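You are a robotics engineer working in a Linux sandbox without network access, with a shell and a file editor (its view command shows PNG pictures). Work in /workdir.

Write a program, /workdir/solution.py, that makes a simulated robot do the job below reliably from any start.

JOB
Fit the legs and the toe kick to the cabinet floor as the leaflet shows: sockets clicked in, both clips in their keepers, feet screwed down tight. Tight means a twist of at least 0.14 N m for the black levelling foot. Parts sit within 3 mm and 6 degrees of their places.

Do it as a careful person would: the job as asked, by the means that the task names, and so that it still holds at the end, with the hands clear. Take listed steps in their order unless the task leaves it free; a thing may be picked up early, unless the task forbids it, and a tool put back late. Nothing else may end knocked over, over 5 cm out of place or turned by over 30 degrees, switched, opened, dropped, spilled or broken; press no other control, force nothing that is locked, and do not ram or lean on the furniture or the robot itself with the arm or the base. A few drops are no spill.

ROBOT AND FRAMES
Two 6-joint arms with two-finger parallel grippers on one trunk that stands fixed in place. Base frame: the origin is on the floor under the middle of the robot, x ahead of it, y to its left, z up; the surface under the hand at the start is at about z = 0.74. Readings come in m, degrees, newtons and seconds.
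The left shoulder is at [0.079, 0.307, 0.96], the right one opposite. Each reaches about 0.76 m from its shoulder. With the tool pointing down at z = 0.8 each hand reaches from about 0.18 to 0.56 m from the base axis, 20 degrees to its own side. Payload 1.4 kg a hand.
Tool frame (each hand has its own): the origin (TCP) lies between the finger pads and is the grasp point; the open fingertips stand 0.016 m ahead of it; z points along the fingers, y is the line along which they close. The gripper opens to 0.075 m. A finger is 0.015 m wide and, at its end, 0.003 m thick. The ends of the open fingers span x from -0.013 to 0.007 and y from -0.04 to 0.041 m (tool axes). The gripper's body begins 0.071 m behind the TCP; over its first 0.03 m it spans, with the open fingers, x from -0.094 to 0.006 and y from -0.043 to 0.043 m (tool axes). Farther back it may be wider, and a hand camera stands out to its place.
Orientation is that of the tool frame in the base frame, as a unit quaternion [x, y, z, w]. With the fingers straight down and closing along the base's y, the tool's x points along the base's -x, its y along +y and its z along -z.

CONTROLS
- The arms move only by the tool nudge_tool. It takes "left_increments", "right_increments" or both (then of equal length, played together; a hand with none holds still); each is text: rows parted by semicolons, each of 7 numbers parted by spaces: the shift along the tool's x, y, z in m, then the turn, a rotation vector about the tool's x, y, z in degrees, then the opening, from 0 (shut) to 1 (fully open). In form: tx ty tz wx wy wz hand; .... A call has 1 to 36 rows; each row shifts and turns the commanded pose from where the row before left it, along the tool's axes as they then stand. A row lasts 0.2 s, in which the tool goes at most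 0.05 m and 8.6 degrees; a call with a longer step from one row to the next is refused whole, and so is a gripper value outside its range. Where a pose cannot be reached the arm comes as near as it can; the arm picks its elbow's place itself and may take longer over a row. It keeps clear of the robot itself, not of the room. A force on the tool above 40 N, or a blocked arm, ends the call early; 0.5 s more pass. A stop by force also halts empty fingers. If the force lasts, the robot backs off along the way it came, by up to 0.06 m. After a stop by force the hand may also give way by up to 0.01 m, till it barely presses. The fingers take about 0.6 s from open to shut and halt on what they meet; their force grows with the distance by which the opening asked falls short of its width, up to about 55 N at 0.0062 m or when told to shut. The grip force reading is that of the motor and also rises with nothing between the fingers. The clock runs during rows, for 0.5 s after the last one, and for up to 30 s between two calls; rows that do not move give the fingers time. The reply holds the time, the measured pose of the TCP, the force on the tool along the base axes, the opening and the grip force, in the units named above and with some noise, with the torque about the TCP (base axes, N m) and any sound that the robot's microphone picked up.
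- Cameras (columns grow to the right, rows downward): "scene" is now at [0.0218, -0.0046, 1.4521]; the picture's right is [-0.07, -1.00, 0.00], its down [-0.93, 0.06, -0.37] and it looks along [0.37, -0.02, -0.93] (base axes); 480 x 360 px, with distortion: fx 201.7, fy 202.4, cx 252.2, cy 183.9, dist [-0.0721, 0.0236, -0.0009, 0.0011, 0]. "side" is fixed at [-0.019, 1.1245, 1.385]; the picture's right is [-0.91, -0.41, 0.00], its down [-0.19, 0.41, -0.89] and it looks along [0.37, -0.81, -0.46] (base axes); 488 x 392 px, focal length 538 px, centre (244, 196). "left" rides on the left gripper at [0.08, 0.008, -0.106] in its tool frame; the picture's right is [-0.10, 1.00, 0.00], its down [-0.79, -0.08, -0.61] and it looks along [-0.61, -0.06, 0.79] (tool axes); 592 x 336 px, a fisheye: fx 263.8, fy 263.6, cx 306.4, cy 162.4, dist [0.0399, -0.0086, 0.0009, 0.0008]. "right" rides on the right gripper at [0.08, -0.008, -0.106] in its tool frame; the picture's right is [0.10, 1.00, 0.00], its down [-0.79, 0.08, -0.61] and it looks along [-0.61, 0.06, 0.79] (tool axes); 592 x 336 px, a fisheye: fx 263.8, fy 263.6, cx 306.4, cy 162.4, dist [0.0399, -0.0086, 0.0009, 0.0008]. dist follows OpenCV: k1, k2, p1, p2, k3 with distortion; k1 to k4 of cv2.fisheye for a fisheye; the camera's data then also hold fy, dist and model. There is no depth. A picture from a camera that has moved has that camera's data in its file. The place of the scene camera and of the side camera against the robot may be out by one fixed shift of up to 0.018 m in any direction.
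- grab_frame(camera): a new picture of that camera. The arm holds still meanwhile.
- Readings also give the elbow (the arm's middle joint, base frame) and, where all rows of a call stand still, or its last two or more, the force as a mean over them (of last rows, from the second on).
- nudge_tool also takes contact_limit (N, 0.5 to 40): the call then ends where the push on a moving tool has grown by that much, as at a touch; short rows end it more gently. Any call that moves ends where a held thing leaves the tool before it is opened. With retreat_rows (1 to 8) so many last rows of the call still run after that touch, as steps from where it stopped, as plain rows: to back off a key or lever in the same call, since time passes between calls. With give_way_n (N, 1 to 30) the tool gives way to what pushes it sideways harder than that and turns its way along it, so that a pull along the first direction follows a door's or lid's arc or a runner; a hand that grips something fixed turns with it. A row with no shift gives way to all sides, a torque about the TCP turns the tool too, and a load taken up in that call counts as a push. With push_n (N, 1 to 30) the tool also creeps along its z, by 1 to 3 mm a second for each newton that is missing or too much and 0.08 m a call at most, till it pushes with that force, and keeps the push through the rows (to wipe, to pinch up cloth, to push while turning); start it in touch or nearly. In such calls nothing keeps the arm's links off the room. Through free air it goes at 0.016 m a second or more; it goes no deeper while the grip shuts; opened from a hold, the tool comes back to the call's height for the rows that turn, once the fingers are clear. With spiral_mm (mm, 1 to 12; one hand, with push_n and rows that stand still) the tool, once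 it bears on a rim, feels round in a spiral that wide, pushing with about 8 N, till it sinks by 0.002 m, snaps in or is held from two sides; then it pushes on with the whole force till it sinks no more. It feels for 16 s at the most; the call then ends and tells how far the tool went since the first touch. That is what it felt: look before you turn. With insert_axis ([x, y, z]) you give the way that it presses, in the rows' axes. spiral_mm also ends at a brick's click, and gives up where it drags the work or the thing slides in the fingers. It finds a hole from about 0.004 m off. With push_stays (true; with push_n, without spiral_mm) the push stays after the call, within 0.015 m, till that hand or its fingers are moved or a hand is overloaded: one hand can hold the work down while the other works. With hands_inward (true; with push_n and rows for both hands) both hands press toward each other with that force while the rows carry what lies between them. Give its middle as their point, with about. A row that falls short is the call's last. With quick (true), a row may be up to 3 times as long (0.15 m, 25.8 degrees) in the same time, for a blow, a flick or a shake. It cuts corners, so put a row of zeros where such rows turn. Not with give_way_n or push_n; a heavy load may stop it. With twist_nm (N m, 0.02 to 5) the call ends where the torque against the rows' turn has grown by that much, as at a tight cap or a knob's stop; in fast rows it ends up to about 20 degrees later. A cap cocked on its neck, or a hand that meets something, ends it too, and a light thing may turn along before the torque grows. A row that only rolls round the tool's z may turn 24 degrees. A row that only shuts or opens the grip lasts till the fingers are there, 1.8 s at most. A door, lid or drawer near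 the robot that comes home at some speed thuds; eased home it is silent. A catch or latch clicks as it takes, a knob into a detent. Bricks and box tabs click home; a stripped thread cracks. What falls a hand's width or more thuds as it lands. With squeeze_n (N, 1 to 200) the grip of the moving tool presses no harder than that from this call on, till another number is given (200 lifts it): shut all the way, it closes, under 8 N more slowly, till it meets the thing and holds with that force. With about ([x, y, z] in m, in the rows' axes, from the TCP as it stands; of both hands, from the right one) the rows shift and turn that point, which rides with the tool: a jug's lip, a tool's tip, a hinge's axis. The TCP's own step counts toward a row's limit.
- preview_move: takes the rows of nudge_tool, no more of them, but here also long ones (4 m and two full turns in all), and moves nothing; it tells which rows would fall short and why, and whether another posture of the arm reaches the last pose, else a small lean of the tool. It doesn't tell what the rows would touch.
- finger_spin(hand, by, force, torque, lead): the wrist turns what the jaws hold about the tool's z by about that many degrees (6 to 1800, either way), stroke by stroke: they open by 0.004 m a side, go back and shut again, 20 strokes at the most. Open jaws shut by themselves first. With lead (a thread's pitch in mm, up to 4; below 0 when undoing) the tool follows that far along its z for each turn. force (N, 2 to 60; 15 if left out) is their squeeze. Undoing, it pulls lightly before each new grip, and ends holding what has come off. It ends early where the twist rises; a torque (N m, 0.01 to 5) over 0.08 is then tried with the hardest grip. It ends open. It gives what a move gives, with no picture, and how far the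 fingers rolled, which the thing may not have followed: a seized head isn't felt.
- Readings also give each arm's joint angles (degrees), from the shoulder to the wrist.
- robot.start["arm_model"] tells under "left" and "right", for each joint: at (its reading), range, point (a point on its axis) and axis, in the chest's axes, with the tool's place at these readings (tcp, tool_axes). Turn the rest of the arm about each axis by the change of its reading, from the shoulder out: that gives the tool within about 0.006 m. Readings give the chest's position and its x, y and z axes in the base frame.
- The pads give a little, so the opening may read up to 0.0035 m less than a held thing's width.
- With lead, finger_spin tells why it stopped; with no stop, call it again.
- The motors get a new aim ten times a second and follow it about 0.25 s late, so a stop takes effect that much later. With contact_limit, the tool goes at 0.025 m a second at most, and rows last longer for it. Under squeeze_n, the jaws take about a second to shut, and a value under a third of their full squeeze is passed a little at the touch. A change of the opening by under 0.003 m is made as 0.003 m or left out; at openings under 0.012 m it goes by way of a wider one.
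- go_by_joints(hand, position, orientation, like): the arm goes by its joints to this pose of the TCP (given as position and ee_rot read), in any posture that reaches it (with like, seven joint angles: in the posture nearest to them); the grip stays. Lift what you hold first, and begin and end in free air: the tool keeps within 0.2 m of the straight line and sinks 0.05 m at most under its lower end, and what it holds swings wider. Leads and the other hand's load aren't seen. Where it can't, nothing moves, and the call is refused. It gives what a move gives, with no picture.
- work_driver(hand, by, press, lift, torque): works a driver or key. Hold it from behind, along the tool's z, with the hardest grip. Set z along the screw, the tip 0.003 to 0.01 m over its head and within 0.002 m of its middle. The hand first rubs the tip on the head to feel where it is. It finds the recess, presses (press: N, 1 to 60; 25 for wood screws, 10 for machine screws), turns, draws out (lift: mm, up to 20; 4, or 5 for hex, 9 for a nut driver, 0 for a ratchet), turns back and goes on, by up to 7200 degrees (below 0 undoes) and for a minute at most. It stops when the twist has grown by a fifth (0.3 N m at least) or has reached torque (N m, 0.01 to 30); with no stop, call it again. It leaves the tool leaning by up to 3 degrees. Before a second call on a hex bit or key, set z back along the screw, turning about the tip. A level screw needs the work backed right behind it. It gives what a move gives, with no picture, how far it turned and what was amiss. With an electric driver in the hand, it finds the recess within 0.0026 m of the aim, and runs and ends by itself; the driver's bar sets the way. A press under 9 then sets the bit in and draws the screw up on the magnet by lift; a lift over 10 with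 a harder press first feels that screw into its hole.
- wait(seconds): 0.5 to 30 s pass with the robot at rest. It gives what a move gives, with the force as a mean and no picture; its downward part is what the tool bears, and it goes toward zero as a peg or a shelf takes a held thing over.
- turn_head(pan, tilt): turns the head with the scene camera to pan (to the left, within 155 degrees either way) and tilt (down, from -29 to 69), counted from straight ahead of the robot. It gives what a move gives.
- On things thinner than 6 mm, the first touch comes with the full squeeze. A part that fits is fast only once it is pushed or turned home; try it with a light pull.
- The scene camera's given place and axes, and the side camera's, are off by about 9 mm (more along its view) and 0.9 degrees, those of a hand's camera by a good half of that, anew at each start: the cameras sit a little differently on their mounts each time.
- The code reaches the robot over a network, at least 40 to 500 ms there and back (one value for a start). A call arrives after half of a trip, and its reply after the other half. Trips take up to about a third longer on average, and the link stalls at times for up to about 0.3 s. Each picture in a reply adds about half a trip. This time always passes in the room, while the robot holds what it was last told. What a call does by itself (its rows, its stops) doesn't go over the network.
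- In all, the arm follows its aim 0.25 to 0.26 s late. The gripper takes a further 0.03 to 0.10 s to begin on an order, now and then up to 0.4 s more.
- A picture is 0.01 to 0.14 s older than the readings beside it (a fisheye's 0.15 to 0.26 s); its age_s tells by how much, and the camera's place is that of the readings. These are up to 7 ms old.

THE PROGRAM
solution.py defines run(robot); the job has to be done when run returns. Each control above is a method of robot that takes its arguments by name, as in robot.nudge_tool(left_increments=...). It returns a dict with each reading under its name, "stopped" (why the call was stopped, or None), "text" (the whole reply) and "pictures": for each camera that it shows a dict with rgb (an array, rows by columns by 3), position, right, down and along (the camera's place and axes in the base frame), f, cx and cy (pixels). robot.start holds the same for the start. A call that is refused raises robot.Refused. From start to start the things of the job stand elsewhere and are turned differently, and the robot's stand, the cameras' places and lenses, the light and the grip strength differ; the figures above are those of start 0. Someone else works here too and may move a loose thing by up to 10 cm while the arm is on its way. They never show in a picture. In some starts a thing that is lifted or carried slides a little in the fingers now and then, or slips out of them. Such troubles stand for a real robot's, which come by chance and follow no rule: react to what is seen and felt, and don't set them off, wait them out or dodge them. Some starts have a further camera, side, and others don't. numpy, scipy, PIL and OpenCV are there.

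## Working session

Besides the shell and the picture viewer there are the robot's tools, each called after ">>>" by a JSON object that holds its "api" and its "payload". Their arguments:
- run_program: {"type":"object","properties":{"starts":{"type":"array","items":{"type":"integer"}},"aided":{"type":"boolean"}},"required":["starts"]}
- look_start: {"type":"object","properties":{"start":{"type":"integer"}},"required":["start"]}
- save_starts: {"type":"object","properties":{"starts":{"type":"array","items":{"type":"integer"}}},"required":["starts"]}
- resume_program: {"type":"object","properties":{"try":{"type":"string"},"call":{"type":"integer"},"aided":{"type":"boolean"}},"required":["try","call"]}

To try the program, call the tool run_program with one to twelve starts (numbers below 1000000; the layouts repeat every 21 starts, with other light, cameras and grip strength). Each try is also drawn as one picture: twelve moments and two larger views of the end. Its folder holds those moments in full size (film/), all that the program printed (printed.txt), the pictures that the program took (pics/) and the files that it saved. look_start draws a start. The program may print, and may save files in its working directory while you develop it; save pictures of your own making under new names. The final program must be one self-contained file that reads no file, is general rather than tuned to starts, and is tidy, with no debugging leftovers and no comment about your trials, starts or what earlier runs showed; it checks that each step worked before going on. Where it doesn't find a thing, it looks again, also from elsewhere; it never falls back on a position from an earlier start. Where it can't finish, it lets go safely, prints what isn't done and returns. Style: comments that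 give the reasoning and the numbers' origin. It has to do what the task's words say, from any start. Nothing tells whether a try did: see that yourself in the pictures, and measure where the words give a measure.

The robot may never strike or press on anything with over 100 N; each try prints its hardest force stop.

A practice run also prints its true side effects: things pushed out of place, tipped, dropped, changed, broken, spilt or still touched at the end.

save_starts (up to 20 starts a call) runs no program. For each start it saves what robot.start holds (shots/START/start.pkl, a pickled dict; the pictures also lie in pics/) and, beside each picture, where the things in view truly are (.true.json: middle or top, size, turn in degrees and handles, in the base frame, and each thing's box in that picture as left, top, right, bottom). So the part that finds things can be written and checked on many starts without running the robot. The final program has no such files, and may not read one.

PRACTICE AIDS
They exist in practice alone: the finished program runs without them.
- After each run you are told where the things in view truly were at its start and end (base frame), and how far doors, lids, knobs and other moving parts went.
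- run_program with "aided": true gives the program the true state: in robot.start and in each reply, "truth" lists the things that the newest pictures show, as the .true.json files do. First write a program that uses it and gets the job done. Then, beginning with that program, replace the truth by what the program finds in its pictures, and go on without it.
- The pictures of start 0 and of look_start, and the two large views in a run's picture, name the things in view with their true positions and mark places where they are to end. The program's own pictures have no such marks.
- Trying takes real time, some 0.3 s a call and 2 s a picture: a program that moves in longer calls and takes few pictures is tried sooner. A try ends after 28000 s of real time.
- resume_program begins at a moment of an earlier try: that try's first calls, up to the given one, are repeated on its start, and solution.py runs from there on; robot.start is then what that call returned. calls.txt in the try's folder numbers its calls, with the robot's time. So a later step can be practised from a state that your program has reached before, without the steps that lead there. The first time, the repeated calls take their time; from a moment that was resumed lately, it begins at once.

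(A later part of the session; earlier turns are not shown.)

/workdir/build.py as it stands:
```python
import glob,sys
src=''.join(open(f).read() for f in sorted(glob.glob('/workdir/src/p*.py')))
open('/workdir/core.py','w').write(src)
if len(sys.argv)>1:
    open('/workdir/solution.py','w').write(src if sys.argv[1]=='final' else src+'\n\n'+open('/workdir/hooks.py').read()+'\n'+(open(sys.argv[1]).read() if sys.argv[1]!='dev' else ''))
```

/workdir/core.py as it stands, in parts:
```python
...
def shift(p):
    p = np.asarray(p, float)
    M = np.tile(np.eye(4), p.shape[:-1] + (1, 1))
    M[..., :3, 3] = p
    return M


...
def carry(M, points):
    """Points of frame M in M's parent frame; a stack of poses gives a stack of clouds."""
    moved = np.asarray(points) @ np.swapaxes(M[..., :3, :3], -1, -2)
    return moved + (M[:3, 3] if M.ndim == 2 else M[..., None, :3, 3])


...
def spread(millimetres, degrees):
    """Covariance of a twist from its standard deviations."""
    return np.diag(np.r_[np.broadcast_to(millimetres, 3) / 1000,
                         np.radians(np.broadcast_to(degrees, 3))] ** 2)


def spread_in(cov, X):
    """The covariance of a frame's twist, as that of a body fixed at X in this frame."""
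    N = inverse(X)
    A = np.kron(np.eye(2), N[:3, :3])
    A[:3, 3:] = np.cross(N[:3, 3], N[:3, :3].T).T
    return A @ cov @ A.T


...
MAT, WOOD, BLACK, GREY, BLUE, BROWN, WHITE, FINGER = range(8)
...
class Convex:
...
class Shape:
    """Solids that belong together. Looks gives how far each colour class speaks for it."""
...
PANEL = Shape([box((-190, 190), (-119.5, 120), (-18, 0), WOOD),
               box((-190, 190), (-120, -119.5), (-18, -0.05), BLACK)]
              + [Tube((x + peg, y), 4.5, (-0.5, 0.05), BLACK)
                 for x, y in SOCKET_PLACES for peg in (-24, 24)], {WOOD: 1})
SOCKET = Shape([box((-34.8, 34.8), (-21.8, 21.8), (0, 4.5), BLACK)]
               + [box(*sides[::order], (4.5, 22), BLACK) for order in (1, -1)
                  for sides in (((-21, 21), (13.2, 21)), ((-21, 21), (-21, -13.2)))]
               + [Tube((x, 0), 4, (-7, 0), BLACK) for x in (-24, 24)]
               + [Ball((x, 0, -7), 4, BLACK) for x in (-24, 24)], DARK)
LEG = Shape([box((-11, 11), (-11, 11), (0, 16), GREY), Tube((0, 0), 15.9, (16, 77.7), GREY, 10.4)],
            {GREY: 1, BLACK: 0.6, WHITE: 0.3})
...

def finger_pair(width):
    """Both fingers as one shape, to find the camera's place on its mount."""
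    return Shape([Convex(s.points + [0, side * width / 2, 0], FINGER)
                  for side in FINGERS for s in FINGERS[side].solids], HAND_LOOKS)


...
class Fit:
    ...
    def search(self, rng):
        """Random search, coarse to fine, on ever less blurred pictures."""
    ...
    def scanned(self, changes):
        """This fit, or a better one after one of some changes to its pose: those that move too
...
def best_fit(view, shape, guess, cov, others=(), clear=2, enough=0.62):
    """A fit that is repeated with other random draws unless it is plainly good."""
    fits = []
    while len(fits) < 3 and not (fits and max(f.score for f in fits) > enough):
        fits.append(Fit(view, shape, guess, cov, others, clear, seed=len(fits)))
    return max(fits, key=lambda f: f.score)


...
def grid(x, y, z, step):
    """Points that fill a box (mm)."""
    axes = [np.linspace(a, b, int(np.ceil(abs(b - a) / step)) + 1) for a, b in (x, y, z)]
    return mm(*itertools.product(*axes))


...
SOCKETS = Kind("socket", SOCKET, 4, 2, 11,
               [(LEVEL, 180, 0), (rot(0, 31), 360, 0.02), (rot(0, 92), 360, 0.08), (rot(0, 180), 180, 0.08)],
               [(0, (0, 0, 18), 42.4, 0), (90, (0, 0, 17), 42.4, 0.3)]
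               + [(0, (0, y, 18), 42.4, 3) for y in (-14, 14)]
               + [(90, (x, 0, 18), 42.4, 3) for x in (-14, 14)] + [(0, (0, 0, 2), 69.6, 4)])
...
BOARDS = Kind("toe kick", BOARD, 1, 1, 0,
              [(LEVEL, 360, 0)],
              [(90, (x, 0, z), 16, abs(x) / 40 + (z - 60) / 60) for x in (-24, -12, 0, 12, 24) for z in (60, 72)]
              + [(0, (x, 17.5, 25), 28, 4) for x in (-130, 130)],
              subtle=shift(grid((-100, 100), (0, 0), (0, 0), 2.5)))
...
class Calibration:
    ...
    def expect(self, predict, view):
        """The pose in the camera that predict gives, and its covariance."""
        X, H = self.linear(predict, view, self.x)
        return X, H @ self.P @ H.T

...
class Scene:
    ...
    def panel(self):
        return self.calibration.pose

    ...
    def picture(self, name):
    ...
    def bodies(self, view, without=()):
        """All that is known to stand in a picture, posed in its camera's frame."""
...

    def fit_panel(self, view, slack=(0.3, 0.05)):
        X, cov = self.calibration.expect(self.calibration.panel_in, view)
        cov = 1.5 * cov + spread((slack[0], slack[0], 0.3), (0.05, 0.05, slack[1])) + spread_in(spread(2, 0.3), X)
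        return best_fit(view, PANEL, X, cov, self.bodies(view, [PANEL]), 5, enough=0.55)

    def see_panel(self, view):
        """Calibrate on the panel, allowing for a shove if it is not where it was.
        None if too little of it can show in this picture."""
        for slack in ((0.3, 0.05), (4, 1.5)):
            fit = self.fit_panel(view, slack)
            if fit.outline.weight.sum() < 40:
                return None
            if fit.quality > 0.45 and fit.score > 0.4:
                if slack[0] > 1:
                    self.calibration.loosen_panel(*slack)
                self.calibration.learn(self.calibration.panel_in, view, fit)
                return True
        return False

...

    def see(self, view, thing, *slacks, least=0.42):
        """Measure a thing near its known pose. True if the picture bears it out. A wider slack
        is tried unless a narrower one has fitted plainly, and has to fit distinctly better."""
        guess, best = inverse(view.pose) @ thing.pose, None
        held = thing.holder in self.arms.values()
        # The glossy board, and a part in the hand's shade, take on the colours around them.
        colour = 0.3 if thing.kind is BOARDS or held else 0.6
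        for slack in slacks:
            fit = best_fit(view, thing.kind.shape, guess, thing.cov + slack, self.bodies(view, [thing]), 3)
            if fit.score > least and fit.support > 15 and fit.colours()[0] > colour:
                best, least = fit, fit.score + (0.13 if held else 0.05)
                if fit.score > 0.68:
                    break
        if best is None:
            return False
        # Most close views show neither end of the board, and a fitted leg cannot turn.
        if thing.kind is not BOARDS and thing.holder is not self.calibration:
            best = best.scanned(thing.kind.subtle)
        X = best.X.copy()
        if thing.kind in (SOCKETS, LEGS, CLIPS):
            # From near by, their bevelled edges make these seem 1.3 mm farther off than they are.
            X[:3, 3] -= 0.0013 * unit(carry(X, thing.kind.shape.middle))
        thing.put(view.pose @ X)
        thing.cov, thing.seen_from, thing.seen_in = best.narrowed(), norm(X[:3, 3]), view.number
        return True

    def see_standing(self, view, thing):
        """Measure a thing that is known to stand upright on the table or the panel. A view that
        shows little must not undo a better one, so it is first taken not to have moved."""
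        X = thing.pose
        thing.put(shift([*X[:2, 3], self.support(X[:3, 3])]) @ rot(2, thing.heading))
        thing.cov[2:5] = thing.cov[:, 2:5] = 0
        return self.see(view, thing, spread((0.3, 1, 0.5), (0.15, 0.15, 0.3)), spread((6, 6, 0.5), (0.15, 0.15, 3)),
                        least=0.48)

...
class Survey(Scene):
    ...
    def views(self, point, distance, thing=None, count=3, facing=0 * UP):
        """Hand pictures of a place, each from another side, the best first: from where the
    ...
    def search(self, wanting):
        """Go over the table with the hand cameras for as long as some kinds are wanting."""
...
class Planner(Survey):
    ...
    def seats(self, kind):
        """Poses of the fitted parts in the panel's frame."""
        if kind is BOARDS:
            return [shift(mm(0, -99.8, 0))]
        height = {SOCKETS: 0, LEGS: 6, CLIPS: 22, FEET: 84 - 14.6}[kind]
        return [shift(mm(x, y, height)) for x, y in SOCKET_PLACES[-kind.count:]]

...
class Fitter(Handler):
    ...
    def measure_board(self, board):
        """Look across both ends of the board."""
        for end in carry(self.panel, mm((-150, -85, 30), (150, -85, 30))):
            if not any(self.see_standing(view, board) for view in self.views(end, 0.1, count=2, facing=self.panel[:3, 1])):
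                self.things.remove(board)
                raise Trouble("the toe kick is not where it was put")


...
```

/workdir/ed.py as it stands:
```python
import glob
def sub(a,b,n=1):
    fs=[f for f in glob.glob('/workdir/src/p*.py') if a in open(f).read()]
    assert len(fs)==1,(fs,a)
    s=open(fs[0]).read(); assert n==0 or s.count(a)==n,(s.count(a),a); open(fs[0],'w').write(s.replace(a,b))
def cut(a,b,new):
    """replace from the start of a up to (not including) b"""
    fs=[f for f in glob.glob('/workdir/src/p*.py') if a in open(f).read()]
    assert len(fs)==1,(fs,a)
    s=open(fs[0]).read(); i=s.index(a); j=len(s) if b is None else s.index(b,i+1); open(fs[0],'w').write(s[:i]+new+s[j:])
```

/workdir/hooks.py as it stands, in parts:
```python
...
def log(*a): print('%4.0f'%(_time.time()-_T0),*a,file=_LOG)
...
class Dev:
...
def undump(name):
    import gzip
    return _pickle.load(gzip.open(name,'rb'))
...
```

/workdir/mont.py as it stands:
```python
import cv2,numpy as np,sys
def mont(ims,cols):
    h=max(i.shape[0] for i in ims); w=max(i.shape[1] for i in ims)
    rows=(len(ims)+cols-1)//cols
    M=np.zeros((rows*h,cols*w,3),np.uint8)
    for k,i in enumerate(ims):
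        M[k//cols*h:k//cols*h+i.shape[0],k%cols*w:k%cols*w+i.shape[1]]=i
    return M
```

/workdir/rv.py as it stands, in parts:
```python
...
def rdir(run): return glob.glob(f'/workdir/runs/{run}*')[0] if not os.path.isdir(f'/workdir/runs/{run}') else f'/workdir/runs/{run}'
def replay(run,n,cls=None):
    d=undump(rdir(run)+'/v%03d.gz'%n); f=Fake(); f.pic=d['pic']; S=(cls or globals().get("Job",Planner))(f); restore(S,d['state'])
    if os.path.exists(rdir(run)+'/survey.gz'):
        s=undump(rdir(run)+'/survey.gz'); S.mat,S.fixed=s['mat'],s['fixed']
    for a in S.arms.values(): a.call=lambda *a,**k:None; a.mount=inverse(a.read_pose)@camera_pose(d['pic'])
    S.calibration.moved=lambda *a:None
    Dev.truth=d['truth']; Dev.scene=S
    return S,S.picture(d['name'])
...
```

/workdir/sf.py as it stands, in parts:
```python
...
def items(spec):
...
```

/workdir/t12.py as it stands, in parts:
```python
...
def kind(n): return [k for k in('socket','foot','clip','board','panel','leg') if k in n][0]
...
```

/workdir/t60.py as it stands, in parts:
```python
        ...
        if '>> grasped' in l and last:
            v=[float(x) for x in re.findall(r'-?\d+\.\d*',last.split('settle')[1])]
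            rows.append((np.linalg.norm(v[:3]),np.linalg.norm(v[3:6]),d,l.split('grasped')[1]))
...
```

View /workdir/tmp/a.png

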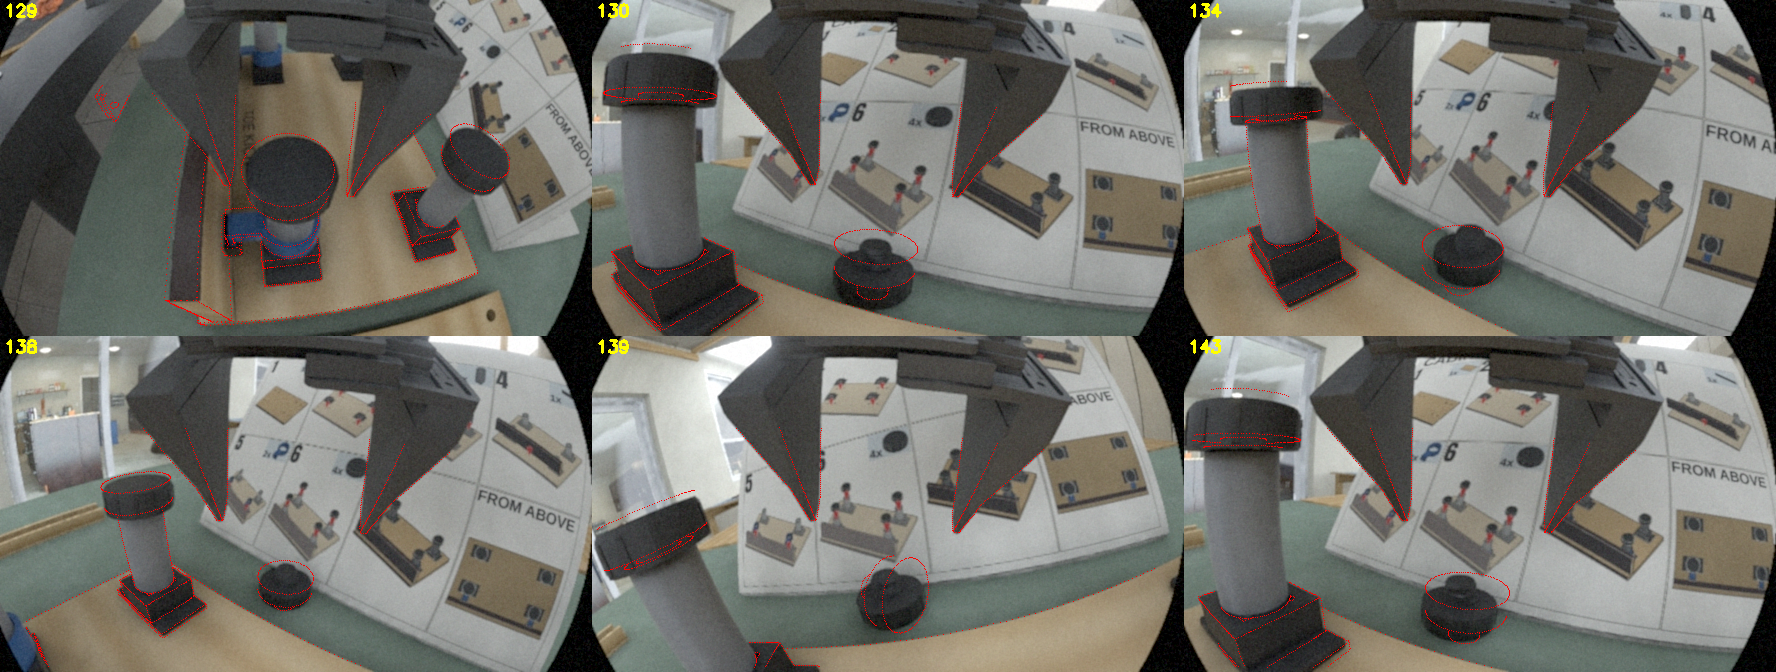

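```bash
cd /workdir && for r in 117 125 140; do echo == $r; awk '/STEP toe/{p=1} /STEP foot/{p=0} p{print}' runs/048_start$r/log.txt | grep -E "check_board|grasped toe|plan toe.*final|lower|== |TROU" | sed 's/  */ /g; s/lower.* \(\[[^]]*\] \[[^]]*\]\)$/lower \1/' | uniq -f1 | cut -c1-170 | head -48; done
```

```text
== 117
 469 == STEP toe kick [552. -65.] call 355 t642 cpu58
 469 plan toe kick [256 -12 783] right c3.3 g136 w0.0 lean15 room23 roll23 -> lean15 room9 roll-107 [552 -65 758] final 0.0s
 477 plan toe kick [257 -12 783] right c3.3 g136 w0.0 lean15 room23 roll23 -> lean15 room9 roll-107 [552 -65 758] final 0.1s
 480 >> grasped toe kick w15.8 call 366
 498 >> lower [ 3.9 1.1 -2.6] [ 0.3 -1.3 0.1]
 535 >> check_board [-3.2 -0.5 -2.4] [ 0. -0.2 -0. ] TRUE [-5.6 0.7 -0.5] y-0 t0
 535 plan toe kick [547 -69 798] right c4.1 g78 w0.3 lean15 room11 roll-105 -> lean15 room10 roll-105 [552 -65 758] final 0.0s
 541 plan toe kick [548 -69 801] right c4.3 g78 w0.3 lean15 room10 roll-105 -> lean15 room10 roll-105 [552 -65 758] final 0.0s
 545 >> grasped toe kick w15.8 call 414
 561 >> lower [ 2.3 1.9 -0.6] [ 0.3 -0.8 -0. ]
 584 >> check_board [ 3.4 3.6 -1.5] [ 0.1 -0. -0.1] TRUE [-4.7 4.7 -0.5] y-0 t0
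 584 plan toe kick [542 -62 799] right c4.1 g78 w0.3 lean15 room11 roll-106 -> lean15 room10 roll-105 [552 -66 758] final 0.0s
 590 plan toe kick [544 -62 800] right c4.2 g78 w0.3 lean15 room10 roll-106 -> lean15 room10 roll-105 [552 -66 758] final 0.0s
 595 >> grasped toe kick w15.8 call 457
 616 >> lower [ 2.3 -0.5 -1. ] [ 0.1 -1.1 -0.1]
 637 >> check_board [-5.3 1.6 -0.8] [ 0.2 0. -0.6] TRUE [-12.6 2.6 -0.5] y-0 t0
 637 plan toe kick [545 -71 799] right c4.0 g78 w0.3 lean15 room11 roll-105 -> lean15 room10 roll-105 [552 -66 758] final 0.1s
 642 plan toe kick [547 -72 800] right c4.1 g78 w0.3 lean15 room11 roll-105 -> lean15 room10 roll-105 [552 -66 758] final 0.0s
 647 >> grasped toe kick w15.8 call 502
 659 >> lower [2.8 1. 0.9] [ 0. -1. 0.]
 677 >> check_board [-5.6 1. -1.6] [ 0.1 -0.1 -0.2] TRUE [-8.6 3.7 -0.5] y-0 t0
 677 plan toe kick [545 -71 799] right c4.1 g78 w0.3 lean15 room11 roll-105 -> lean15 room10 roll-105 [552 -66 758] final 0.0s
 684 plan toe kick [545 -71 800] right c4.1 g78 w0.3 lean15 room11 roll-105 -> lean15 room10 roll-105 [552 -66 758] final 0.1s
 688 >> grasped toe kick w15.8 call 536
 701 >> lower [ 2.4 1.7 -0.8] [ 0.5 -0.6 -0.1]
 720 >> check_board [-1.5 0.3 -2. ] [ 0.1 -0.1 -0.2] TRUE [-4.6 2.7 -0.5] y-0 t0
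 720 == result toe kick True [-1.5 0.3 -2. ] [ 0.1 -0.1 -0.2] TRUE [-4.6 2.7 -0.5] y-0 t0
 720 == STEP clip [499. 65.] call 561 t1038 cpu71
 762 == result clip True [ 1.3 -0.9 1. ] [-0.9 -1.6 -3.1] TRUE [-1.1 -0. 0. ] y-4 t0
 762 == STEP toe kick [552. -65.] call 590 t1092 cpu75
 773 >> check_board [-3. 0.3 -2. ] [ 0. -0.2 -0.2] TRUE [-4.6 2.7 -0.5] y-0 t0
 773 plan toe kick [545 -68 798] right c4.1 g78 w0.3 lean15 room11 roll-105 -> lean15 room10 roll-105 [552 -65 758] final 0.0s
 779 plan toe kick [546 -68 799] right c4.1 g78 w0.3 lean15 room10 roll-105 -> lean15 room10 roll-105 [552 -65 758] final 0.0s
 784 >> grasped toe kick w15.8 call 609
 807 >> lower [ 2.7 1.1 -0.2] [-0. -0.9 0.2]
 820 >> check_board [-0.4 1. -2. ] [ 0. -0.1 0.4] TRUE [-2.6 3.7 0.5] y-0 t0
 820 == result toe kick True [-0.4 1. -2. ] [ 0. -0.1 0.4] TRUE [-2.6 3.7 0.5] y-0 t0
 820 == STEP clip [499. 66.] call 634 t1181 cpu78
 823 == result clip True [0.6 2.3 1.2] [ 1.2 -1.7 -3. ] TRUE [-0.2 1.9 0. ] y-2 t0
 823 == STEP clip [ 495. -193.] call 637 t1187 cpu79
 847 >> lower [-108.7 95.8 -22.2] [ 0.4 0.3 136. ]
 891 == result clip True [-1.8 -0.1 2.1] [ 0.1 1.2 -2.3] TRUE [-1.2 1.1 0. ] y-2 t0
 891 == STEP toe kick [551. -64.] call 684 t1277 cpu86
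 900 >> check_board [-1.2 0.8 -2. ] [ 0. -0.1 0.2] TRUE [-2.6 3.8 -0.5] y-0 t0
 900 == result toe kick True [-1.2 0.8 -2. ] [ 0. -0.1 0.2] TRUE [-2.6 3.8 -0.5] y-0 t0
== 125
 538 == STEP toe kick [545. -25.] call 427 t745 cpu71
 538 plan toe kick [248 20 783] right c4.3 g78 w0.3 lean15 room18 roll20 -> lean15 room7 roll-111 [545 -25 758] final 0.0s
 545 plan toe kick [247 20 783] right c4.3 g78 w0.3 lean15 room18 roll20 -> lean15 room7 roll-111 [545 -25 758] final 0.0s
 549 >> grasped toe kick w15.8 call 438
 581 >> lower [ 4.2 2.1 -0.7] [ 0.5 -1.6 -0. ]
 614 >> check_board [-3.4 0.2 -0.6] [-0. -0.1 0.1] TRUE [-3.6 2.9 -0.5] y0 t0
 614 plan toe kick [539 -28 800] right c5.1 g77 w0.3 lean23 room9 roll-109 -> lean22 room8 roll-110 [545 -25 758] final 0.0s
 621 plan toe kick [538 -28 801] right c5.1 g77 w0.3 lean22 room9 roll-109 -> lean22 room8 roll-110 [545 -25 758] final 0.0s
 627 >> grasped toe kick w15.8 call 493
 647 >> lower [4.1 1.6 0.5] [ 0.3 -1.9 0. ]
 678 >> check_board [-5.1 -1.5 -0.7] [-0.1 -0.1 -0.2] TRUE [-5.5 1.9 -0.5] y0 t0
 678 plan toe kick [541 -31 800] right c5.0 g77 w0.3 lean23 room9 roll-109 -> lean22 room8 roll-110 [545 -25 758] final 0.0s
 685 plan toe kick [540 -30 802] right c5.1 g77 w0.3 lean22 room9 roll-109 -> lean22 room8 roll-110 [546 -25 758] final 0.0s
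 691 >> grasped toe kick w15.8 call 541
 716 >> lower [5.9 2. 1.2] [ 0.3 -2.5 0. ]
 743 >> check_board [-5.4 -1.8 0.1] [-0. 0.1 -0.5] TRUE [-7.5 2. -0.5] y-1 t0
 743 plan toe kick [541 -31 801] right c5.0 g77 w0.3 lean22 room9 roll-109 -> lean22 room9 roll-109 [546 -26 758] final 0.0s
 750 plan toe kick [541 -32 802] right c5.1 g77 w0.3 lean22 room9 roll-109 -> lean22 room8 roll-110 [546 -26 758] final 0.0s
 754 >> grasped toe kick w15.8 call 591
 772 >> lower [4. 2.1 0.8] [ 0.3 -1.7 0.3]
 799 >> check_board [-0.6 -2. -0.1] [ 0. -0.1 -0.1] TRUE [-7.5 1. -0.5] y0 t0
 799 plan toe kick [541 -26 800] right c5.1 g19 w0.6 lean23 room10 roll-108 -> lean22 room10 roll-108 [546 -26 758] final 0.0s
 808 plan toe kick [542 -26 802] right c5.1 g19 w0.6 lean22 room10 roll-108 -> lean22 room10 roll-108 [546 -26 758] final 0.0s
 812 >> grasped toe kick w15.8 call 636
 832 >> lower [1.7 1.7 1.8] [ 0.4 -0.8 0.2]
 850 >> check_board [-1. 0.5 -0.3] [-0. -0. -0.1] TRUE [-8.4 4. -0.5] y0 t0
 850 == result toe kick True [-1. 0.5 -0.3] [-0. -0. -0.1] TRUE [-8.4 4. -0.5] y0 t0
 850 == STEP clip [ 494. -157.] call 664 t1199 cpu84
 903 !! TROUBLE the clip's tongue does not go into its keeper call 695 pic 86 attempt step fit_clip
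 924 >> lower [-37.2 216.3 -39. ] [ 0.3 0. -179.3]
 925 == STEP toe kick [547. -25.] call 707 t1286 cpu88
 933 >> check_board [-3.1 0.5 0.3] [0. 0.2 0. ] TRUE [-8.4 4. -0.5] y0 t0
 933 plan toe kick [540 -29 801] right c5.0 g77 w0.3 lean22 room9 roll-109 -> lean22 room8 roll-110 [547 -25 758] final 0.0s
 940 plan toe kick [540 -29 801] right c5.0 g77 w0.3 lean23 room9 roll-109 -> lean22 room8 roll-110 [547 -25 758] final 0.1s
 947 >> grasped toe kick w15.8 call 725
 965 >> lower [ 1.9 1.1 -0.5] [ 0. -0.4 -0.2]
 987 >> check_board [-9. -2. -0.4] [ 0. -0. 0.] TRUE [-8.5 1. -0.5] y0 t0
 987 plan toe kick [543 -35 800] right c5.1 g77 w0.3 lean22 room10 roll-108 -> lean22 room9 roll-109 [548 -26 758] final 0.0s
 992 plan toe kick [543 -35 800] right c5.1 g77 w0.3 lean23 room10 roll-108 -> lean22 room9 roll-109 [548 -26 758] final 0.0s
 999 >> grasped toe kick w15.8 call 768
1018 >> lower [ 2.5 2.2 -0.5] [ 0.3 -1. 0. ]
1039 >> check_board [-3.1 -1.3 -0.1] [-0. 0. -0.3] TRUE [-2.5 1.8 -0.5] y-1 t0
1039 plan toe kick [543 -29 800] right c5.0 g77 w0.3 lean22 room9 roll-109 -> lean22 room9 roll-109 [548 -26 758] final 0.0s
1045 plan toe kick [542 -29 800] right c5.0 g77 w0.3 lean22 room9 roll-109 -> lean22 room9 roll-109 [548 -26 758] final 0.0s
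1054 >> grasped toe kick w15.8 call 813
1073 >> lower [ 2.7 0.7 -1.9] [-0.1 -0.7 -0. ]
1087 >> check_board [-0.1 -0.9 -0.1] [ 0.1 -0. 0.1] TRUE [ 0.5 2.8 -0.5] y0 t0
1087 == result toe kick True [-0.1 -0.9 -0.1] [ 0.1 -0. 0.1] TRUE [ 0.5 2.8 -0.5] y0 t0
== 140
 681 == STEP toe kick [556. 92.] call 494 t1013 cpu88
 696 >> grasped toe kick w15.8 call 504
 710 >> lower [-14.8 274.9 -16.3] [ 0. -0.3 -173.4]
 711 plan toe kick [288 101 782] left c4.2 g121 w0.0 lean15 room28 roll-35 -> lean15 room7 roll99 [556 92 758] final 0.1s
 719 plan toe kick [288 103 783] left c4.0 g121 w0.0 lean15 room28 roll-36 -> lean15 room7 roll99 [556 92 758] final 0.0s
 724 >> grasped toe kick w15.8 call 526
 756 >> lower [-0.1 0.5 3. ] [-0.2 0.4 -0.1]
 767 >> check_board [-0.7 -3. -0.3] [0.1 0.1 0.4] TRUE [-0.5 -0.6 -0.5] y1 t0
 767 plan toe kick [552 92 800] left c5.6 g120 w0.0 lean23 room8 roll98 -> lean22 room9 roll97 [555 92 758] final 0.0s
 771 plan toe kick [553 92 801] left c6.0 g120 w0.0 lean23 room8 roll98 -> lean22 room9 roll97 [555 92 758] final 0.0s
 778 >> grasped toe kick w15.8 call 568
 806 >> lower [-0.8 2.7 -1.3] [0.2 0.3 0.1]
 826 >> check_board [ 1.5 1.3 -0.5] [0. 0. 0.1] TRUE [ 2.2 3.6 -0.5] y0 t0
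 826 plan toe kick [548 95 800] left c5.1 g120 w0.0 lean23 room9 roll97 -> lean22 room9 roll97 [555 92 758] final 0.0s
 830 plan toe kick [549 94 801] left c5.2 g120 w0.0 lean23 room9 roll97 -> lean22 room9 roll97 [555 92 758] final 0.0s
 837 >> grasped toe kick w15.8 call 613
 853 >> lower [-1.1 -1. -0.6] [-0.4 0.5 -0.1]
 878 >> check_board [ 2.3 2. -0.4] [0. 0.1 0. ] TRUE [ 3.2 3.7 -0.5] y0 t0
 878 plan toe kick [547 95 800] left c5.1 g120 w0.0 lean23 room9 roll97 -> lean22 room9 roll97 [555 92 758] final 0.0s
 882 plan toe kick [548 95 801] left c5.2 g120 w0.0 lean23 room9 roll97 -> lean22 room9 roll97 [555 92 758] final 0.0s
 889 >> grasped toe kick w15.8 call 653
 909 >> lower [-1.7 -0.9 1.8] [-0.4 0.2 -0.2]
 921 >> check_board [-0.7 1. -0.4] [-0. 0. 0.] TRUE [-0.8 3.4 -0.5] y0 t0
 921 == result toe kick True [-0.7 1. -0.4] [-0. 0. 0.] TRUE [-0.8 3.4 -0.5] y0 t0
 921 == STEP clip [512. 227.] call 676 t1385 cpu103
 950 >> lower [100.7 117. -23.1] [ 0.2 -0.1 51. ]
 997 == result clip True [0.6 0.6 2.1] [ 0.6 -0.9 -1.1] TRUE [-0.7 1.2 0. ] y-1 t0
 997 == STEP toe kick [555. 93.] call 729 t1508 cpu109
1005 >> check_board [-0.6 1. -0.2] [ 0. 0. -0.] TRUE [ 0.1 4.4 -0.5] y0 t0
1005 == result toe kick True [-0.6 1. -0.2] [ 0. 0. -0.] TRUE [ 0.1 4.4 -0.5] y0 t0
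1005 == STEP clip [489. -32.] call 735 t1521 cpu110
1005 !! TROUBLE no clip can be taken call 735 pic 96 attempt step fit_clip bring approach plan cheapest
1007 == STEP clip [490. -32.] call 737 t1527 cpu110
1007 !! TROUBLE no clip can be taken call 737 pic 97 attempt step fit_clip bring approach plan cheapest
1008 == STEP clip [491. -31.] call 738 t1527 cpu111
1008 !! TROUBLE no clip can be taken call 738 pic 98 attempt step fit_clip bring approach plan cheapest
1009 == STEP clip [491. -31.] call 739 t1527 cpu111
1009 !! TROUBLE no clip can be taken call 739 pic 99 attempt step fit_clip bring approach plan cheapest
1010 == STEP clip [491. -31.] call 740 t1527 cpu111
1010 !! TROUBLE no clip can be taken call 740 pic 100 attempt step fit_clip bring approach plan cheapest
1011 == STEP clip [491. -31.] call 741 t1527 cpu111
1011 !! TROUBLE no clip can be taken call 741 pic 101 attempt step fit_clip bring approach plan cheapest
1012 == STEP clip [491. -31.] call 742 t1527 cpu112
1012 !! TROUBLE no clip can be taken call 742 pic 102 attempt step fit_clip bring approach plan cheapest
 checkpoint(S); log('== STEP',kind.name,np.round((S.panel@seat)[:2,3]*1000),'call',Dev.calls,'t%.0f'%Dev.t,'cpu%.0f'%_time.process_time()); old(S,kind,seat)
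 if Dev.troubles>=MAX_TROUBLES: raise TooMany('too many troubles')
```

```bash
cd /workdir && awk '$1>=832 && $1<=850' runs/048_start125/log.txt | grep -E "picture|see|learn" | sed 's/  */ /g' | cut -c1-170; awk '$1>=561 && $1<=584' runs/048_start117/log.txt | grep -E "picture|see" | sed 's/  */ /g' | cut -c1-170; cat rv.py
```

```text
 845 picture 82 right call 660
 845 learn panel_in q0.94 s0.93 n44 [-1. -0.3 0.4] [-0. 0. -0.1] off [-0. 1. 0.6 1.4 -1.7 2. ] panel err [-4. -6.3 -0.1] -0.5
 845 see True q0.80 s0.77 n696 c0.92 [-0.2 5.4 -0.4] [ 0. -0. 0.5] toe kick [-3 2 0] y-0 t0/0 d0.34
 850 picture 83 left call 664
 850 see True q0.70 s0.70 n571 c0.86 [-0.3 0. -0.3] [-0. -0. -0.1] toe kick [-3 1 0] y-1 t0/0 d0.34
 577 picture 67 right call 440
 578 see True q0.80 s0.79 n677 c0.93 [ 0.4 3.6 -0.5] [0. 0. 0.1] toe kick [2 9 0] y0 t0/0 d0.35
 583 picture 68 left call 444
 584 see True q0.67 s0.66 n533 c0.90 [-0.6 2.9 -1.5] [ 0.1 -0. -0.3] toe kick [-1 8 -1] y0 t0/0 d0.34
# replay helper: scene + view of picture n of a run
import sys,os,glob
os.environ['OMP_NUM_THREADS']='1'
from mont import mont
_src=open('/workdir/core.py').read(); _h=open('/workdir/hooks.py').read()
_h=_h.replace("_LOG=open('log.txt','w',buffering=1)","import sys; _LOG=sys.stdout").replace("_ST=int(_os.getcwd().split('start')[-1].split('_')[0])","_ST=0")
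_h=_h.replace("@wrap(Scene,'picture')\n","")
exec(compile(_src,'core.py','exec')); exec(compile(_h,'hooks.py','exec'))
class Fake:
    start={f'{n}_{k}':v for n in SIDES for k,v in(('position',[0,0,0]),('ee_rot',[0,0,0,1]),('joint angles',[0]*7),('gripper_width',0),('ft_torque',[0]*3),('force',[0]*3))}
    start['pictures']={n:dict(right=[1,0,0],down=[0,1,0],along=[0,0,1],position=[0,0,0]) for n in SIDES}
    def grab_frame(s,camera): return {'pictures':{camera:s.pic}}
def rdir(run): return glob.glob(f'/workdir/runs/{run}*')[0] if not os.path.isdir(f'/workdir/runs/{run}') else f'/workdir/runs/{run}'
def replay(run,n,cls=None):
    d=undump(rdir(run)+'/v%03d.gz'%n); f=Fake(); f.pic=d['pic']; S=(cls or globals().get("Job",Planner))(f); restore(S,d['state'])
    if os.path.exists(rdir(run)+'/survey.gz'):
        s=undump(rdir(run)+'/survey.gz'); S.mat,S.fixed=s['mat'],s['fixed']
    for a in S.arms.values(): a.call=lambda *a,**k:None; a.mount=inverse(a.read_pose)@camera_pose(d['pic'])
    S.calibration.moved=lambda *a:None
    Dev.truth=d['truth']; Dev.scene=S
    return S,S.picture(d['name'])
def label(im,t): cv2.putText(im,str(t),(4,16),0,0.55,(0,255,255),2); return im
if __name__=='__main__':
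    run=sys.argv[1]; ims=[]; s=float(os.environ.get('S',1.3)); raw=os.environ.get('RAW')
    for n in sys.argv[2:]:
        S,v=replay(run,int(n))
        if not raw and v.name in SIDES:
            log=lambda *a:None
            S.see_panel(v)
            for t in S.things:
                if t.holder is S.arms[v.name]: S.see(v,t,spread(2,3))
        im=draw(v,[] if raw=='2' else S.bodies(v),s)
        if os.environ.get('CROP'):
            x,y,w,h=[int(float(a)*s) for a in os.environ['CROP'].split(',')]; im=np.ascontiguousarray(im[y:y+h,x:x+w])
        ims.append(label(im,n))
    cv2.imwrite('/workdir/tmp/a.png',mont(ims,int(os.environ.get('C',2))))
```

```bash
cd /workdir && S=1.7 python3 rv.py 048_start125 82 83 && cp tmp/a.png tmp/b.png && S=1.7 python3 rv.py 048_start117 67 68 && python3 -c "
import cv2,numpy as np
cv2.imwrite('tmp/a.png',np.vstack([cv2.imread('tmp/b.png'),cv2.imread('tmp/a.png')]))"
```

```text
(no output)
```

View /workdir/tmp/a.png

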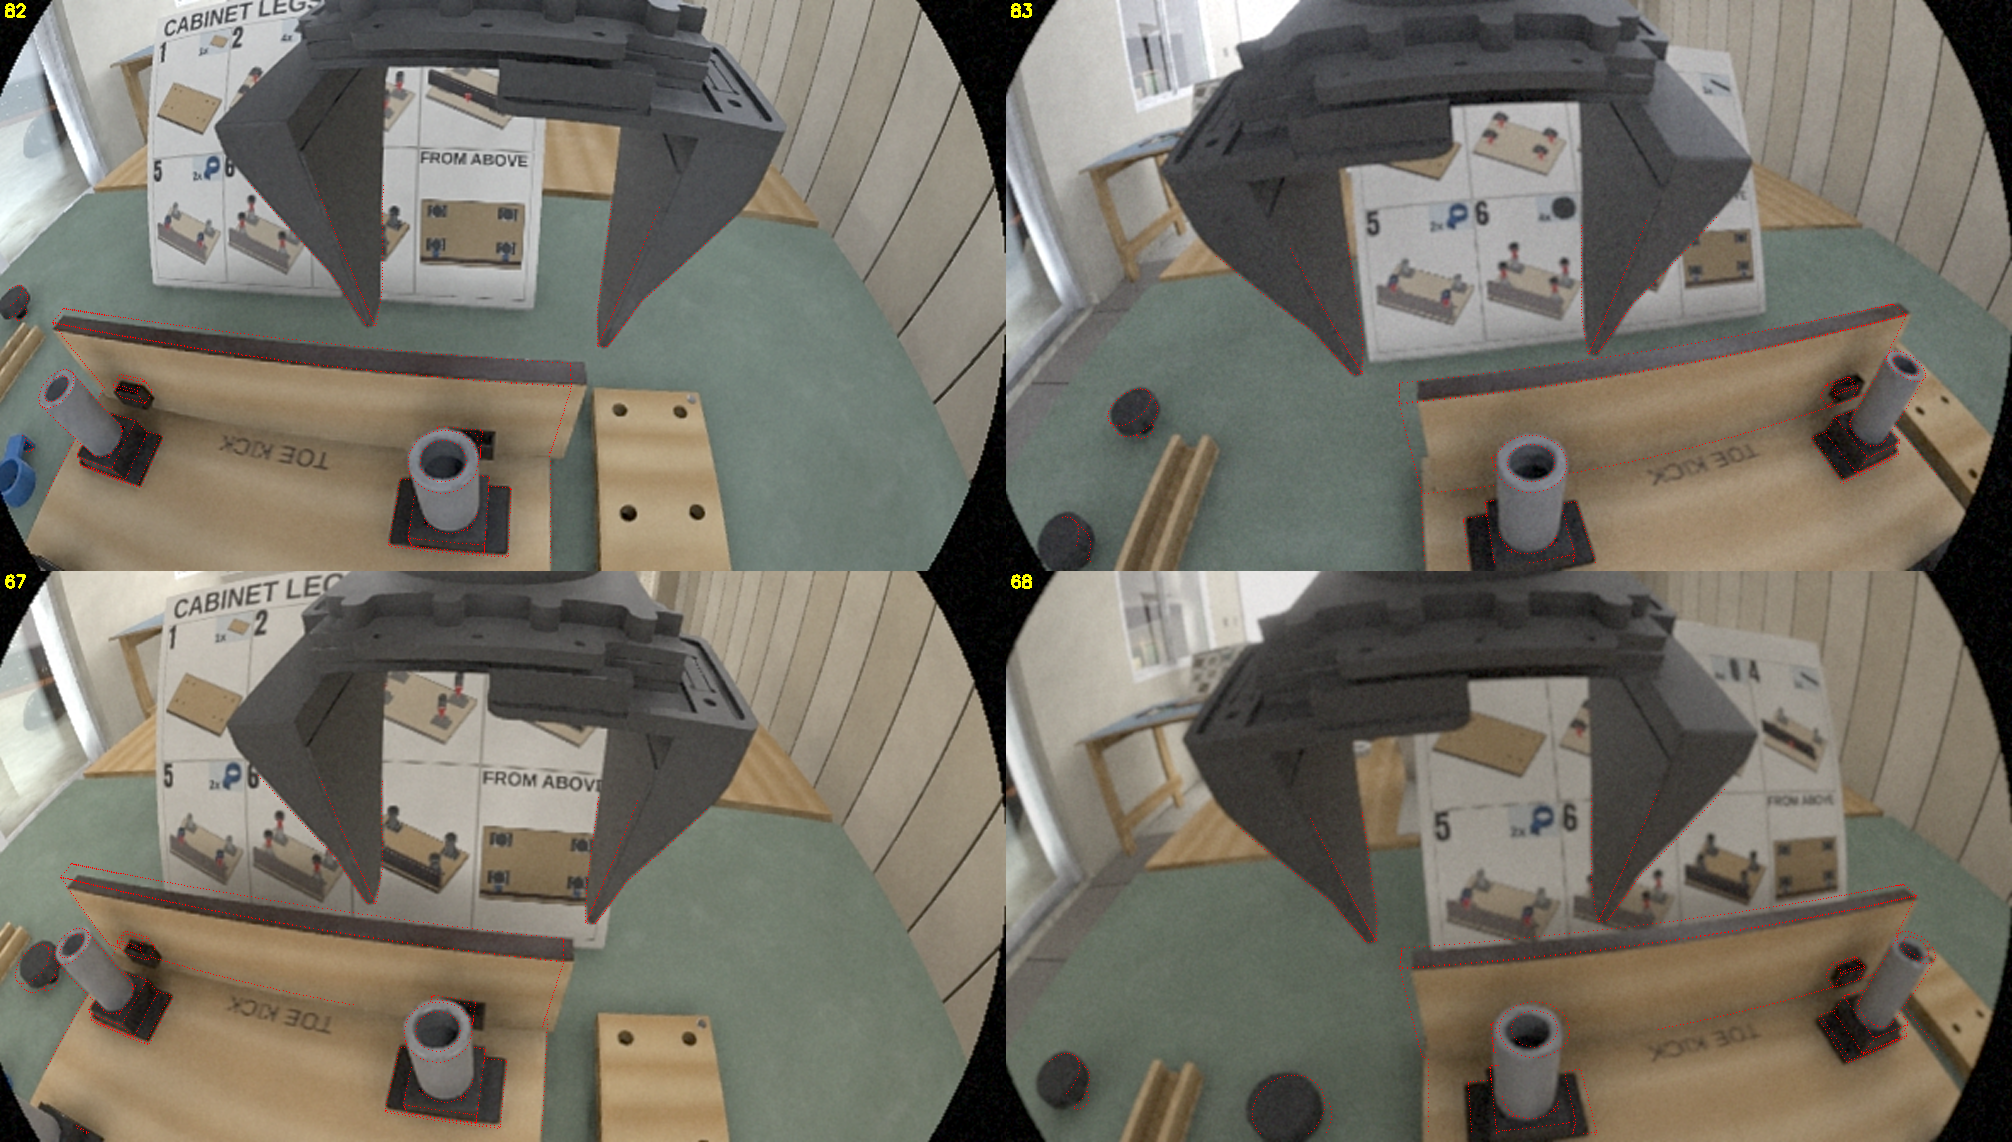

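```bash
cd /workdir && cat > ed19.py <<'E'
from ed import *
cut('    def fit_panel(self, view','    def see_panel','''    def fit_panel(self, view, slack):
        """Sockets that have clicked in count as part of the panel: they hide its holes, and they
        show well where its edges are hidden."""
        sockets = [t for t in self.things if t.kind is SOCKETS and t.done]
        X, cov = self.calibration.expect(self.calibration.panel_in, view)
        cov = 1.5 * cov + spread((slack[0], slack[0], 0.3), (0.05, 0.05, slack[1])) + spread_in(spread(2, 0.3), X)
        return best_fit(view, panel_with(sockets), X, cov, self.bodies(view, [PANEL, *sockets]), 5, enough=0.55)

''')
sub('''LEG = Shape(''','''LEG = Shape(''')
sub('''def finger_pair(width):''','''def panel_with(sockets):
    blocks = [Convex(carry(socket.X, solid.points), BLACK) for socket in sockets for solid in SOCKET.solids[:5]]
    return Shape(PANEL.solids + blocks, {WOOD: 1})


def finger_pair(width):''')
sub("def see(self, view, thing, *slacks, least=0.42):","def see(self, view, thing, *slacks, least=0.42, changes=()):")
sub('''            best = best.scanned(thing.kind.subtle)
        X = best.X.copy()
''','''            changes = thing.kind.subtle
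        best = best.scanned(changes)
        X = best.X.copy()
''')
sub("def see_standing(self, view, thing):","def see_standing(self, view, thing, changes=()):")
sub("least=0.48)","least=0.48, changes=changes)")
sub('''            if not any(self.see_standing(view, board) for view in self.views(end, 0.1, count=2, facing=self.panel[:3, 1])):
''','''            if not any(self.see_standing(view, board, slides)
                       for view in self.views(end, 0.1, count=2, facing=self.panel[:3, 1])):
''')
sub('''        """Look across both ends of the board."""
''','''        """Look across both ends of the board; only they and the keepers show a slide along it."""
        slides = shift(grid((-15, 15), (0, 0), (0, 0), 1.5))
        board.cov = board.cov + spread((4, 1, 0), (0, 0, 0.3))
''')
E
python3 ed19.py && python3 build.py && cat > t63.py <<'E'
# offline replay of the board measurements
from rv import *
import rv,re,time; rv.log=lambda *a:None
def again(S,run,n):
    d=undump(rdir(run)+'/v%03d.gz'%n); S.robot.pic=d['pic']
    for k,a in d['state']['arms'].items(): S.arms[k].__dict__.update(a)
    for a in S.arms.values(): a.call=lambda *a,**k:None
    if 'moved' in S.calibration.__dict__: del S.calibration.__dict__['moved']
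    Dev.truth=d['truth']; return S.picture(d['name'])
E=[]
for run in sys.argv[1:]:
  for dd in sorted(glob.glob(f'/workdir/runs/{run}*')):
    run=dd.split('/')[-1]; pics=[]
    for l in open(dd+'/log.txt'):
        m=re.search(r'picture (\d+) (left|right)',l)
        if m: pics.append(int(m[1]))
        if '>> check_board' in l:
            old=[float(x) for x in re.findall(r'-?\d+\.\d*',l.split('check_board')[1])]
            S,v=replay(run,pics[-2]); b=[t for t in S.things if t.kind is BOARDS][0]; seat=S.seats(BOARDS)[0]
            b.cov=b.cov+spread((4,1,0),(0,0,.3)); out=''
            for k in (0,1):
                if k: v=again(S,run,pics[-1])
                r=S.see_panel(v); out+=' | %s q%.2f n%.0f'%(r,Dev.last.quality,Dev.last.support)
                r=S.see_standing(v,b,shift(grid((-15,15),(0,0),(0,0),1.5))); out+=' %s %s'%(r,(b.X-seat)[:2,3]*1000)
            new=(b.X-seat)[:2,3]*1000; tr=np.array(old[6:8])-[0,2]
            E.append(np.r_[np.array(old[:2])-tr,new-tr]); print(run,pics[-2],'true',tr,'old err',E[-1][:2],'new err',E[-1][2:],out)
E=np.array(E); print(E.mean(0),E.std(0))
E
python3 t63.py 048_start117 048_start125 048_start140 048_start115 047_start110 047_start107 2>&1 | sed 's/  */ /g'
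```

```text
048_start117 62 true [-5.6 -1.3] old err [2.4 0.8] new err [-0.8 0.1] | True q0.79 n238 True [-6.3 -1.2] | True q0.65 n163 True [-6.4 -1.2]
048_start117 67 true [-4.7 2.7] old err [8.1 0.9] new err [ 0.2 -0.3] | True q0.78 n240 True [-4.3 2.2] | True q0.67 n161 True [-4.5 2.4]
048_start117 72 true [-12.6 0.6] old err [7.3 1. ] new err [ 0.2 -0.8] | True q0.78 n240 True [-12.3 0. ] | True q0.64 n169 True [-12.4 -0.2]
048_start117 77 true [-8.6 1.7] old err [ 3. -0.7] new err [-0.2 -0.6] | True q0.79 n235 True [-8.7 1.3] | True q0.63 n153 True [-8.8 1.1]
048_start117 82 true [-4.6 0.7] old err [ 3.1 -0.4] new err [-0.5 -0.5] | True q0.77 n232 True [-4.9 0.3] | True q0.64 n160 True [-5.1 0.2]
048_start117 88 true [-4.6 0.7] old err [ 1.6 -0.4] new err [-0.6 -0.5] | True q0.78 n219 True [-4.8 0.4] | True q0.60 n133 True [-5.2 0.2]
048_start117 93 true [-2.6 1.7] old err [ 2.2 -0.7] new err [-0.7 -0.3] | True q0.79 n218 True [-3. 1.8] | True q0.61 n127 True [-3.3 1.4]
048_start117 103 true [-2.6 1.8] old err [ 1.4 -1. ] new err [-0.6 -0.3] | True q0.79 n195 True [-3. 1.7] | True q0.63 n113 True [-3.2 1.5]
048_start125 62 true [-3.6 0.9] old err [ 0.2 -0.7] new err [-0.6 1. ] | True q0.81 n190 True [-3.8 1.8] | True q0.68 n158 True [-4.2 1.9]
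048_start125 67 true [-5.5 -0.1] old err [ 0.4 -1.4] new err [-0.7 0. ] | True q0.79 n236 True [-6.1 0.1] | True q0.66 n166 True [-6.2 -0.1]
048_start125 72 true [-7.5 0. ] old err [ 2.1 -1.8] new err [-0.7 -0.8] | True q0.78 n218 True [-8. -0.9] | True q0.66 n171 True [-8.2 -0.8]
048_start125 77 true [-7.5 -1. ] old err [ 6.9 -1. ] new err [-1.2 -0.2] | True q0.74 n228 True [-8.2 -0.7] | True q0.65 n168 True [-8.7 -1.2]
048_start125 82 true [-8.4 2. ] old err [ 7.4 -1.5] new err [-1.1 0. ] | True q0.80 n247 True [-9.2 1.9] | True q0.68 n158 True [-9.5 2. ]
048_start125 89 true [-8.4 2. ] old err [ 5.3 -1.5] new err [-0.9 0. ] | True q0.78 n235 True [-9.1 2. ] | True q0.69 n169 True [-9.3 2. ]
048_start125 94 true [-8.5 -1. ] old err [-0.5 -1. ] new err [-1.1 -0. ] | True q0.81 n248 True [-9.4 -1. ] | True q0.69 n172 True [-9.6 -1. ]
048_start125 99 true [-2.5 -0.2] old err [-0.6 -1.1] new err [-0.6 -0.3] | True q0.79 n243 True [-2.9 -0.3] | True q0.65 n161 True [-3.1 -0.5]
048_start125 104 true [0.5 0.8] old err [-0.6 -1.7] new err [-1.1 -0.3] | True q0.81 n250 True [-0.5 0.5] | True q0.64 n152 True [-0.6 0.5]
048_start125 112 true [0.5 0.8] old err [-1.3 -2.3] new err [-1.3 -0.4] | True q0.81 n221 True [-0.5 0.7] | True q0.63 n161 True [-0.8 0.4]
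048_start125 120 true [0.6 0.8] old err [-1.1 -3.2] new err [-1.3 -0. ] | True q0.81 n191 True [-0.5 0.6] | True q0.65 n133 True [-0.7 0.8]
048_start140 72 true [-0.5 -2.6] old err [-0.2 -0.4] new err [ 0. -0.2] | True q0.62 n156 True [ 0.1 -2.5] | True q0.74 n186 True [-0.5 -2.8]
048_start140 77 true [2.2 1.6] old err [-0.7 -0.3] new err [-0.2 0.1] | True q0.70 n169 True [2.4 2.4] | True q0.74 n203 True [2. 1.7]
048_start140 82 true [3.2 1.7] old err [-0.9 0.3] new err [-0.7 0.4] | True q0.61 n144 True [3. 2.2] | True q0.74 n202 True [2.5 2.1]
048_start140 87 true [-0.8 1.4] old err [ 0.1 -0.4] new err [0.2 0.7] | True q0.71 n167 True [-0.1 2.6] | True q0.76 n174 True [-0.6 2.1]
048_start140 95 true [0.1 2.4] old err [-0.7 -1.4] new err [-0.5 -0.1] | True q0.65 n134 True [-0. 2.3] | True q0.76 n168 True [-0.4 2.3]
048_start115 59 true [-0.4 -1.5] old err [-0.3 0.4] new err [-0.3 0.4] | True q0.74 n711 True [ 0.2 -0.8] | True q0.64 n547 True [-0.7 -1.1]
048_start115 71 true [-0.3 -1.5] old err [-0.3 0.2] new err [-0.3 0.2] | True q0.73 n650 True [ 0.3 -1. ] | True q0.63 n523 True [-0.6 -1.3]
048_start115 76 true [1.5 0.7] old err [-0.4 -0.1] new err [-0.3 -0.1] | True q0.72 n657 True [2.2 1.2] | True q0.69 n574 True [1.2 0.6]
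048_start115 85 true [1.5 0.7] old err [-0.4 -0.5] new err [-0.4 -0.5] | True q0.72 n639 True [2.3 0.8] | True q0.65 n543 True [1.1 0.2]
048_start115 91 true [1.5 0.7] old err [-0.3 -0.2] new err [-0.3 -0.2] | True q0.76 n688 True [2.1 0.8] | True q0.67 n562 True [1.2 0.5]
048_start115 99 true [1.6 0.7] old err [-0.5 -0.1] new err [-0.5 -0.2] | True q0.73 n648 True [2.1 0.8] | True q0.66 n547 True [1.1 0.5]
047_start110 65 true [ 1.8 -0.2] old err [-1.8 -0. ] new err [-1.5 0.1] | True q0.71 n640 True [ 1.6 -0.7] | True q0.80 n654 True [ 0.3 -0.1]
047_start110 79 true [ 1.8 -0.2] old err [-1.7 -0. ] new err [-1.4 0.1] | True q0.73 n621 True [ 1.9 -0.5] | True q0.77 n617 True [ 0.4 -0.1]
047_start110 85 true [ 1.7 -0.2] old err [-1.4 0.1] new err [-1.3 0.1] | True q0.73 n636 True [ 1.5 -0.8] | True q0.80 n643 True [ 0.4 -0.1]
047_start110 94 true [ 1.7 -0.2] old err [-1.4 -0. ] new err [-1.2 0. ] | True q0.72 n621 True [ 1.9 -0.8] | True q0.80 n631 True [ 0.5 -0.2]
047_start107 53 true [0.2 3.8] old err [ 0.3 -2.6] new err [ 0.3 -0.3] | True q0.81 n237 True [0.7 3.3] | True q0.80 n226 True [0.5 3.5]
047_start107 59 true [0.4 2.8] old err [ 0.1 -1.7] new err [ 0.2 -0.3] | True q0.81 n217 True [0.8 2.3] | True q0.81 n209 True [0.6 2.5]
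047_start107 64 true [0.3 1.8] old err [-0.2 -1.6] new err [-0.3 0.6] | True q0.81 n220 True [0.2 2.2] | True q0.81 n199 True [0. 2.4]
047_start107 71 true [0.3 1.8] old err [-0.1 -1.7] new err [-0.2 0.6] | True q0.83 n196 True [0.1 2.1] | True q0.80 n166 True [0.1 2.4]
[ 1. -0.7 -0.6 -0.1] [2.7 1. 0.5 0.4]
```

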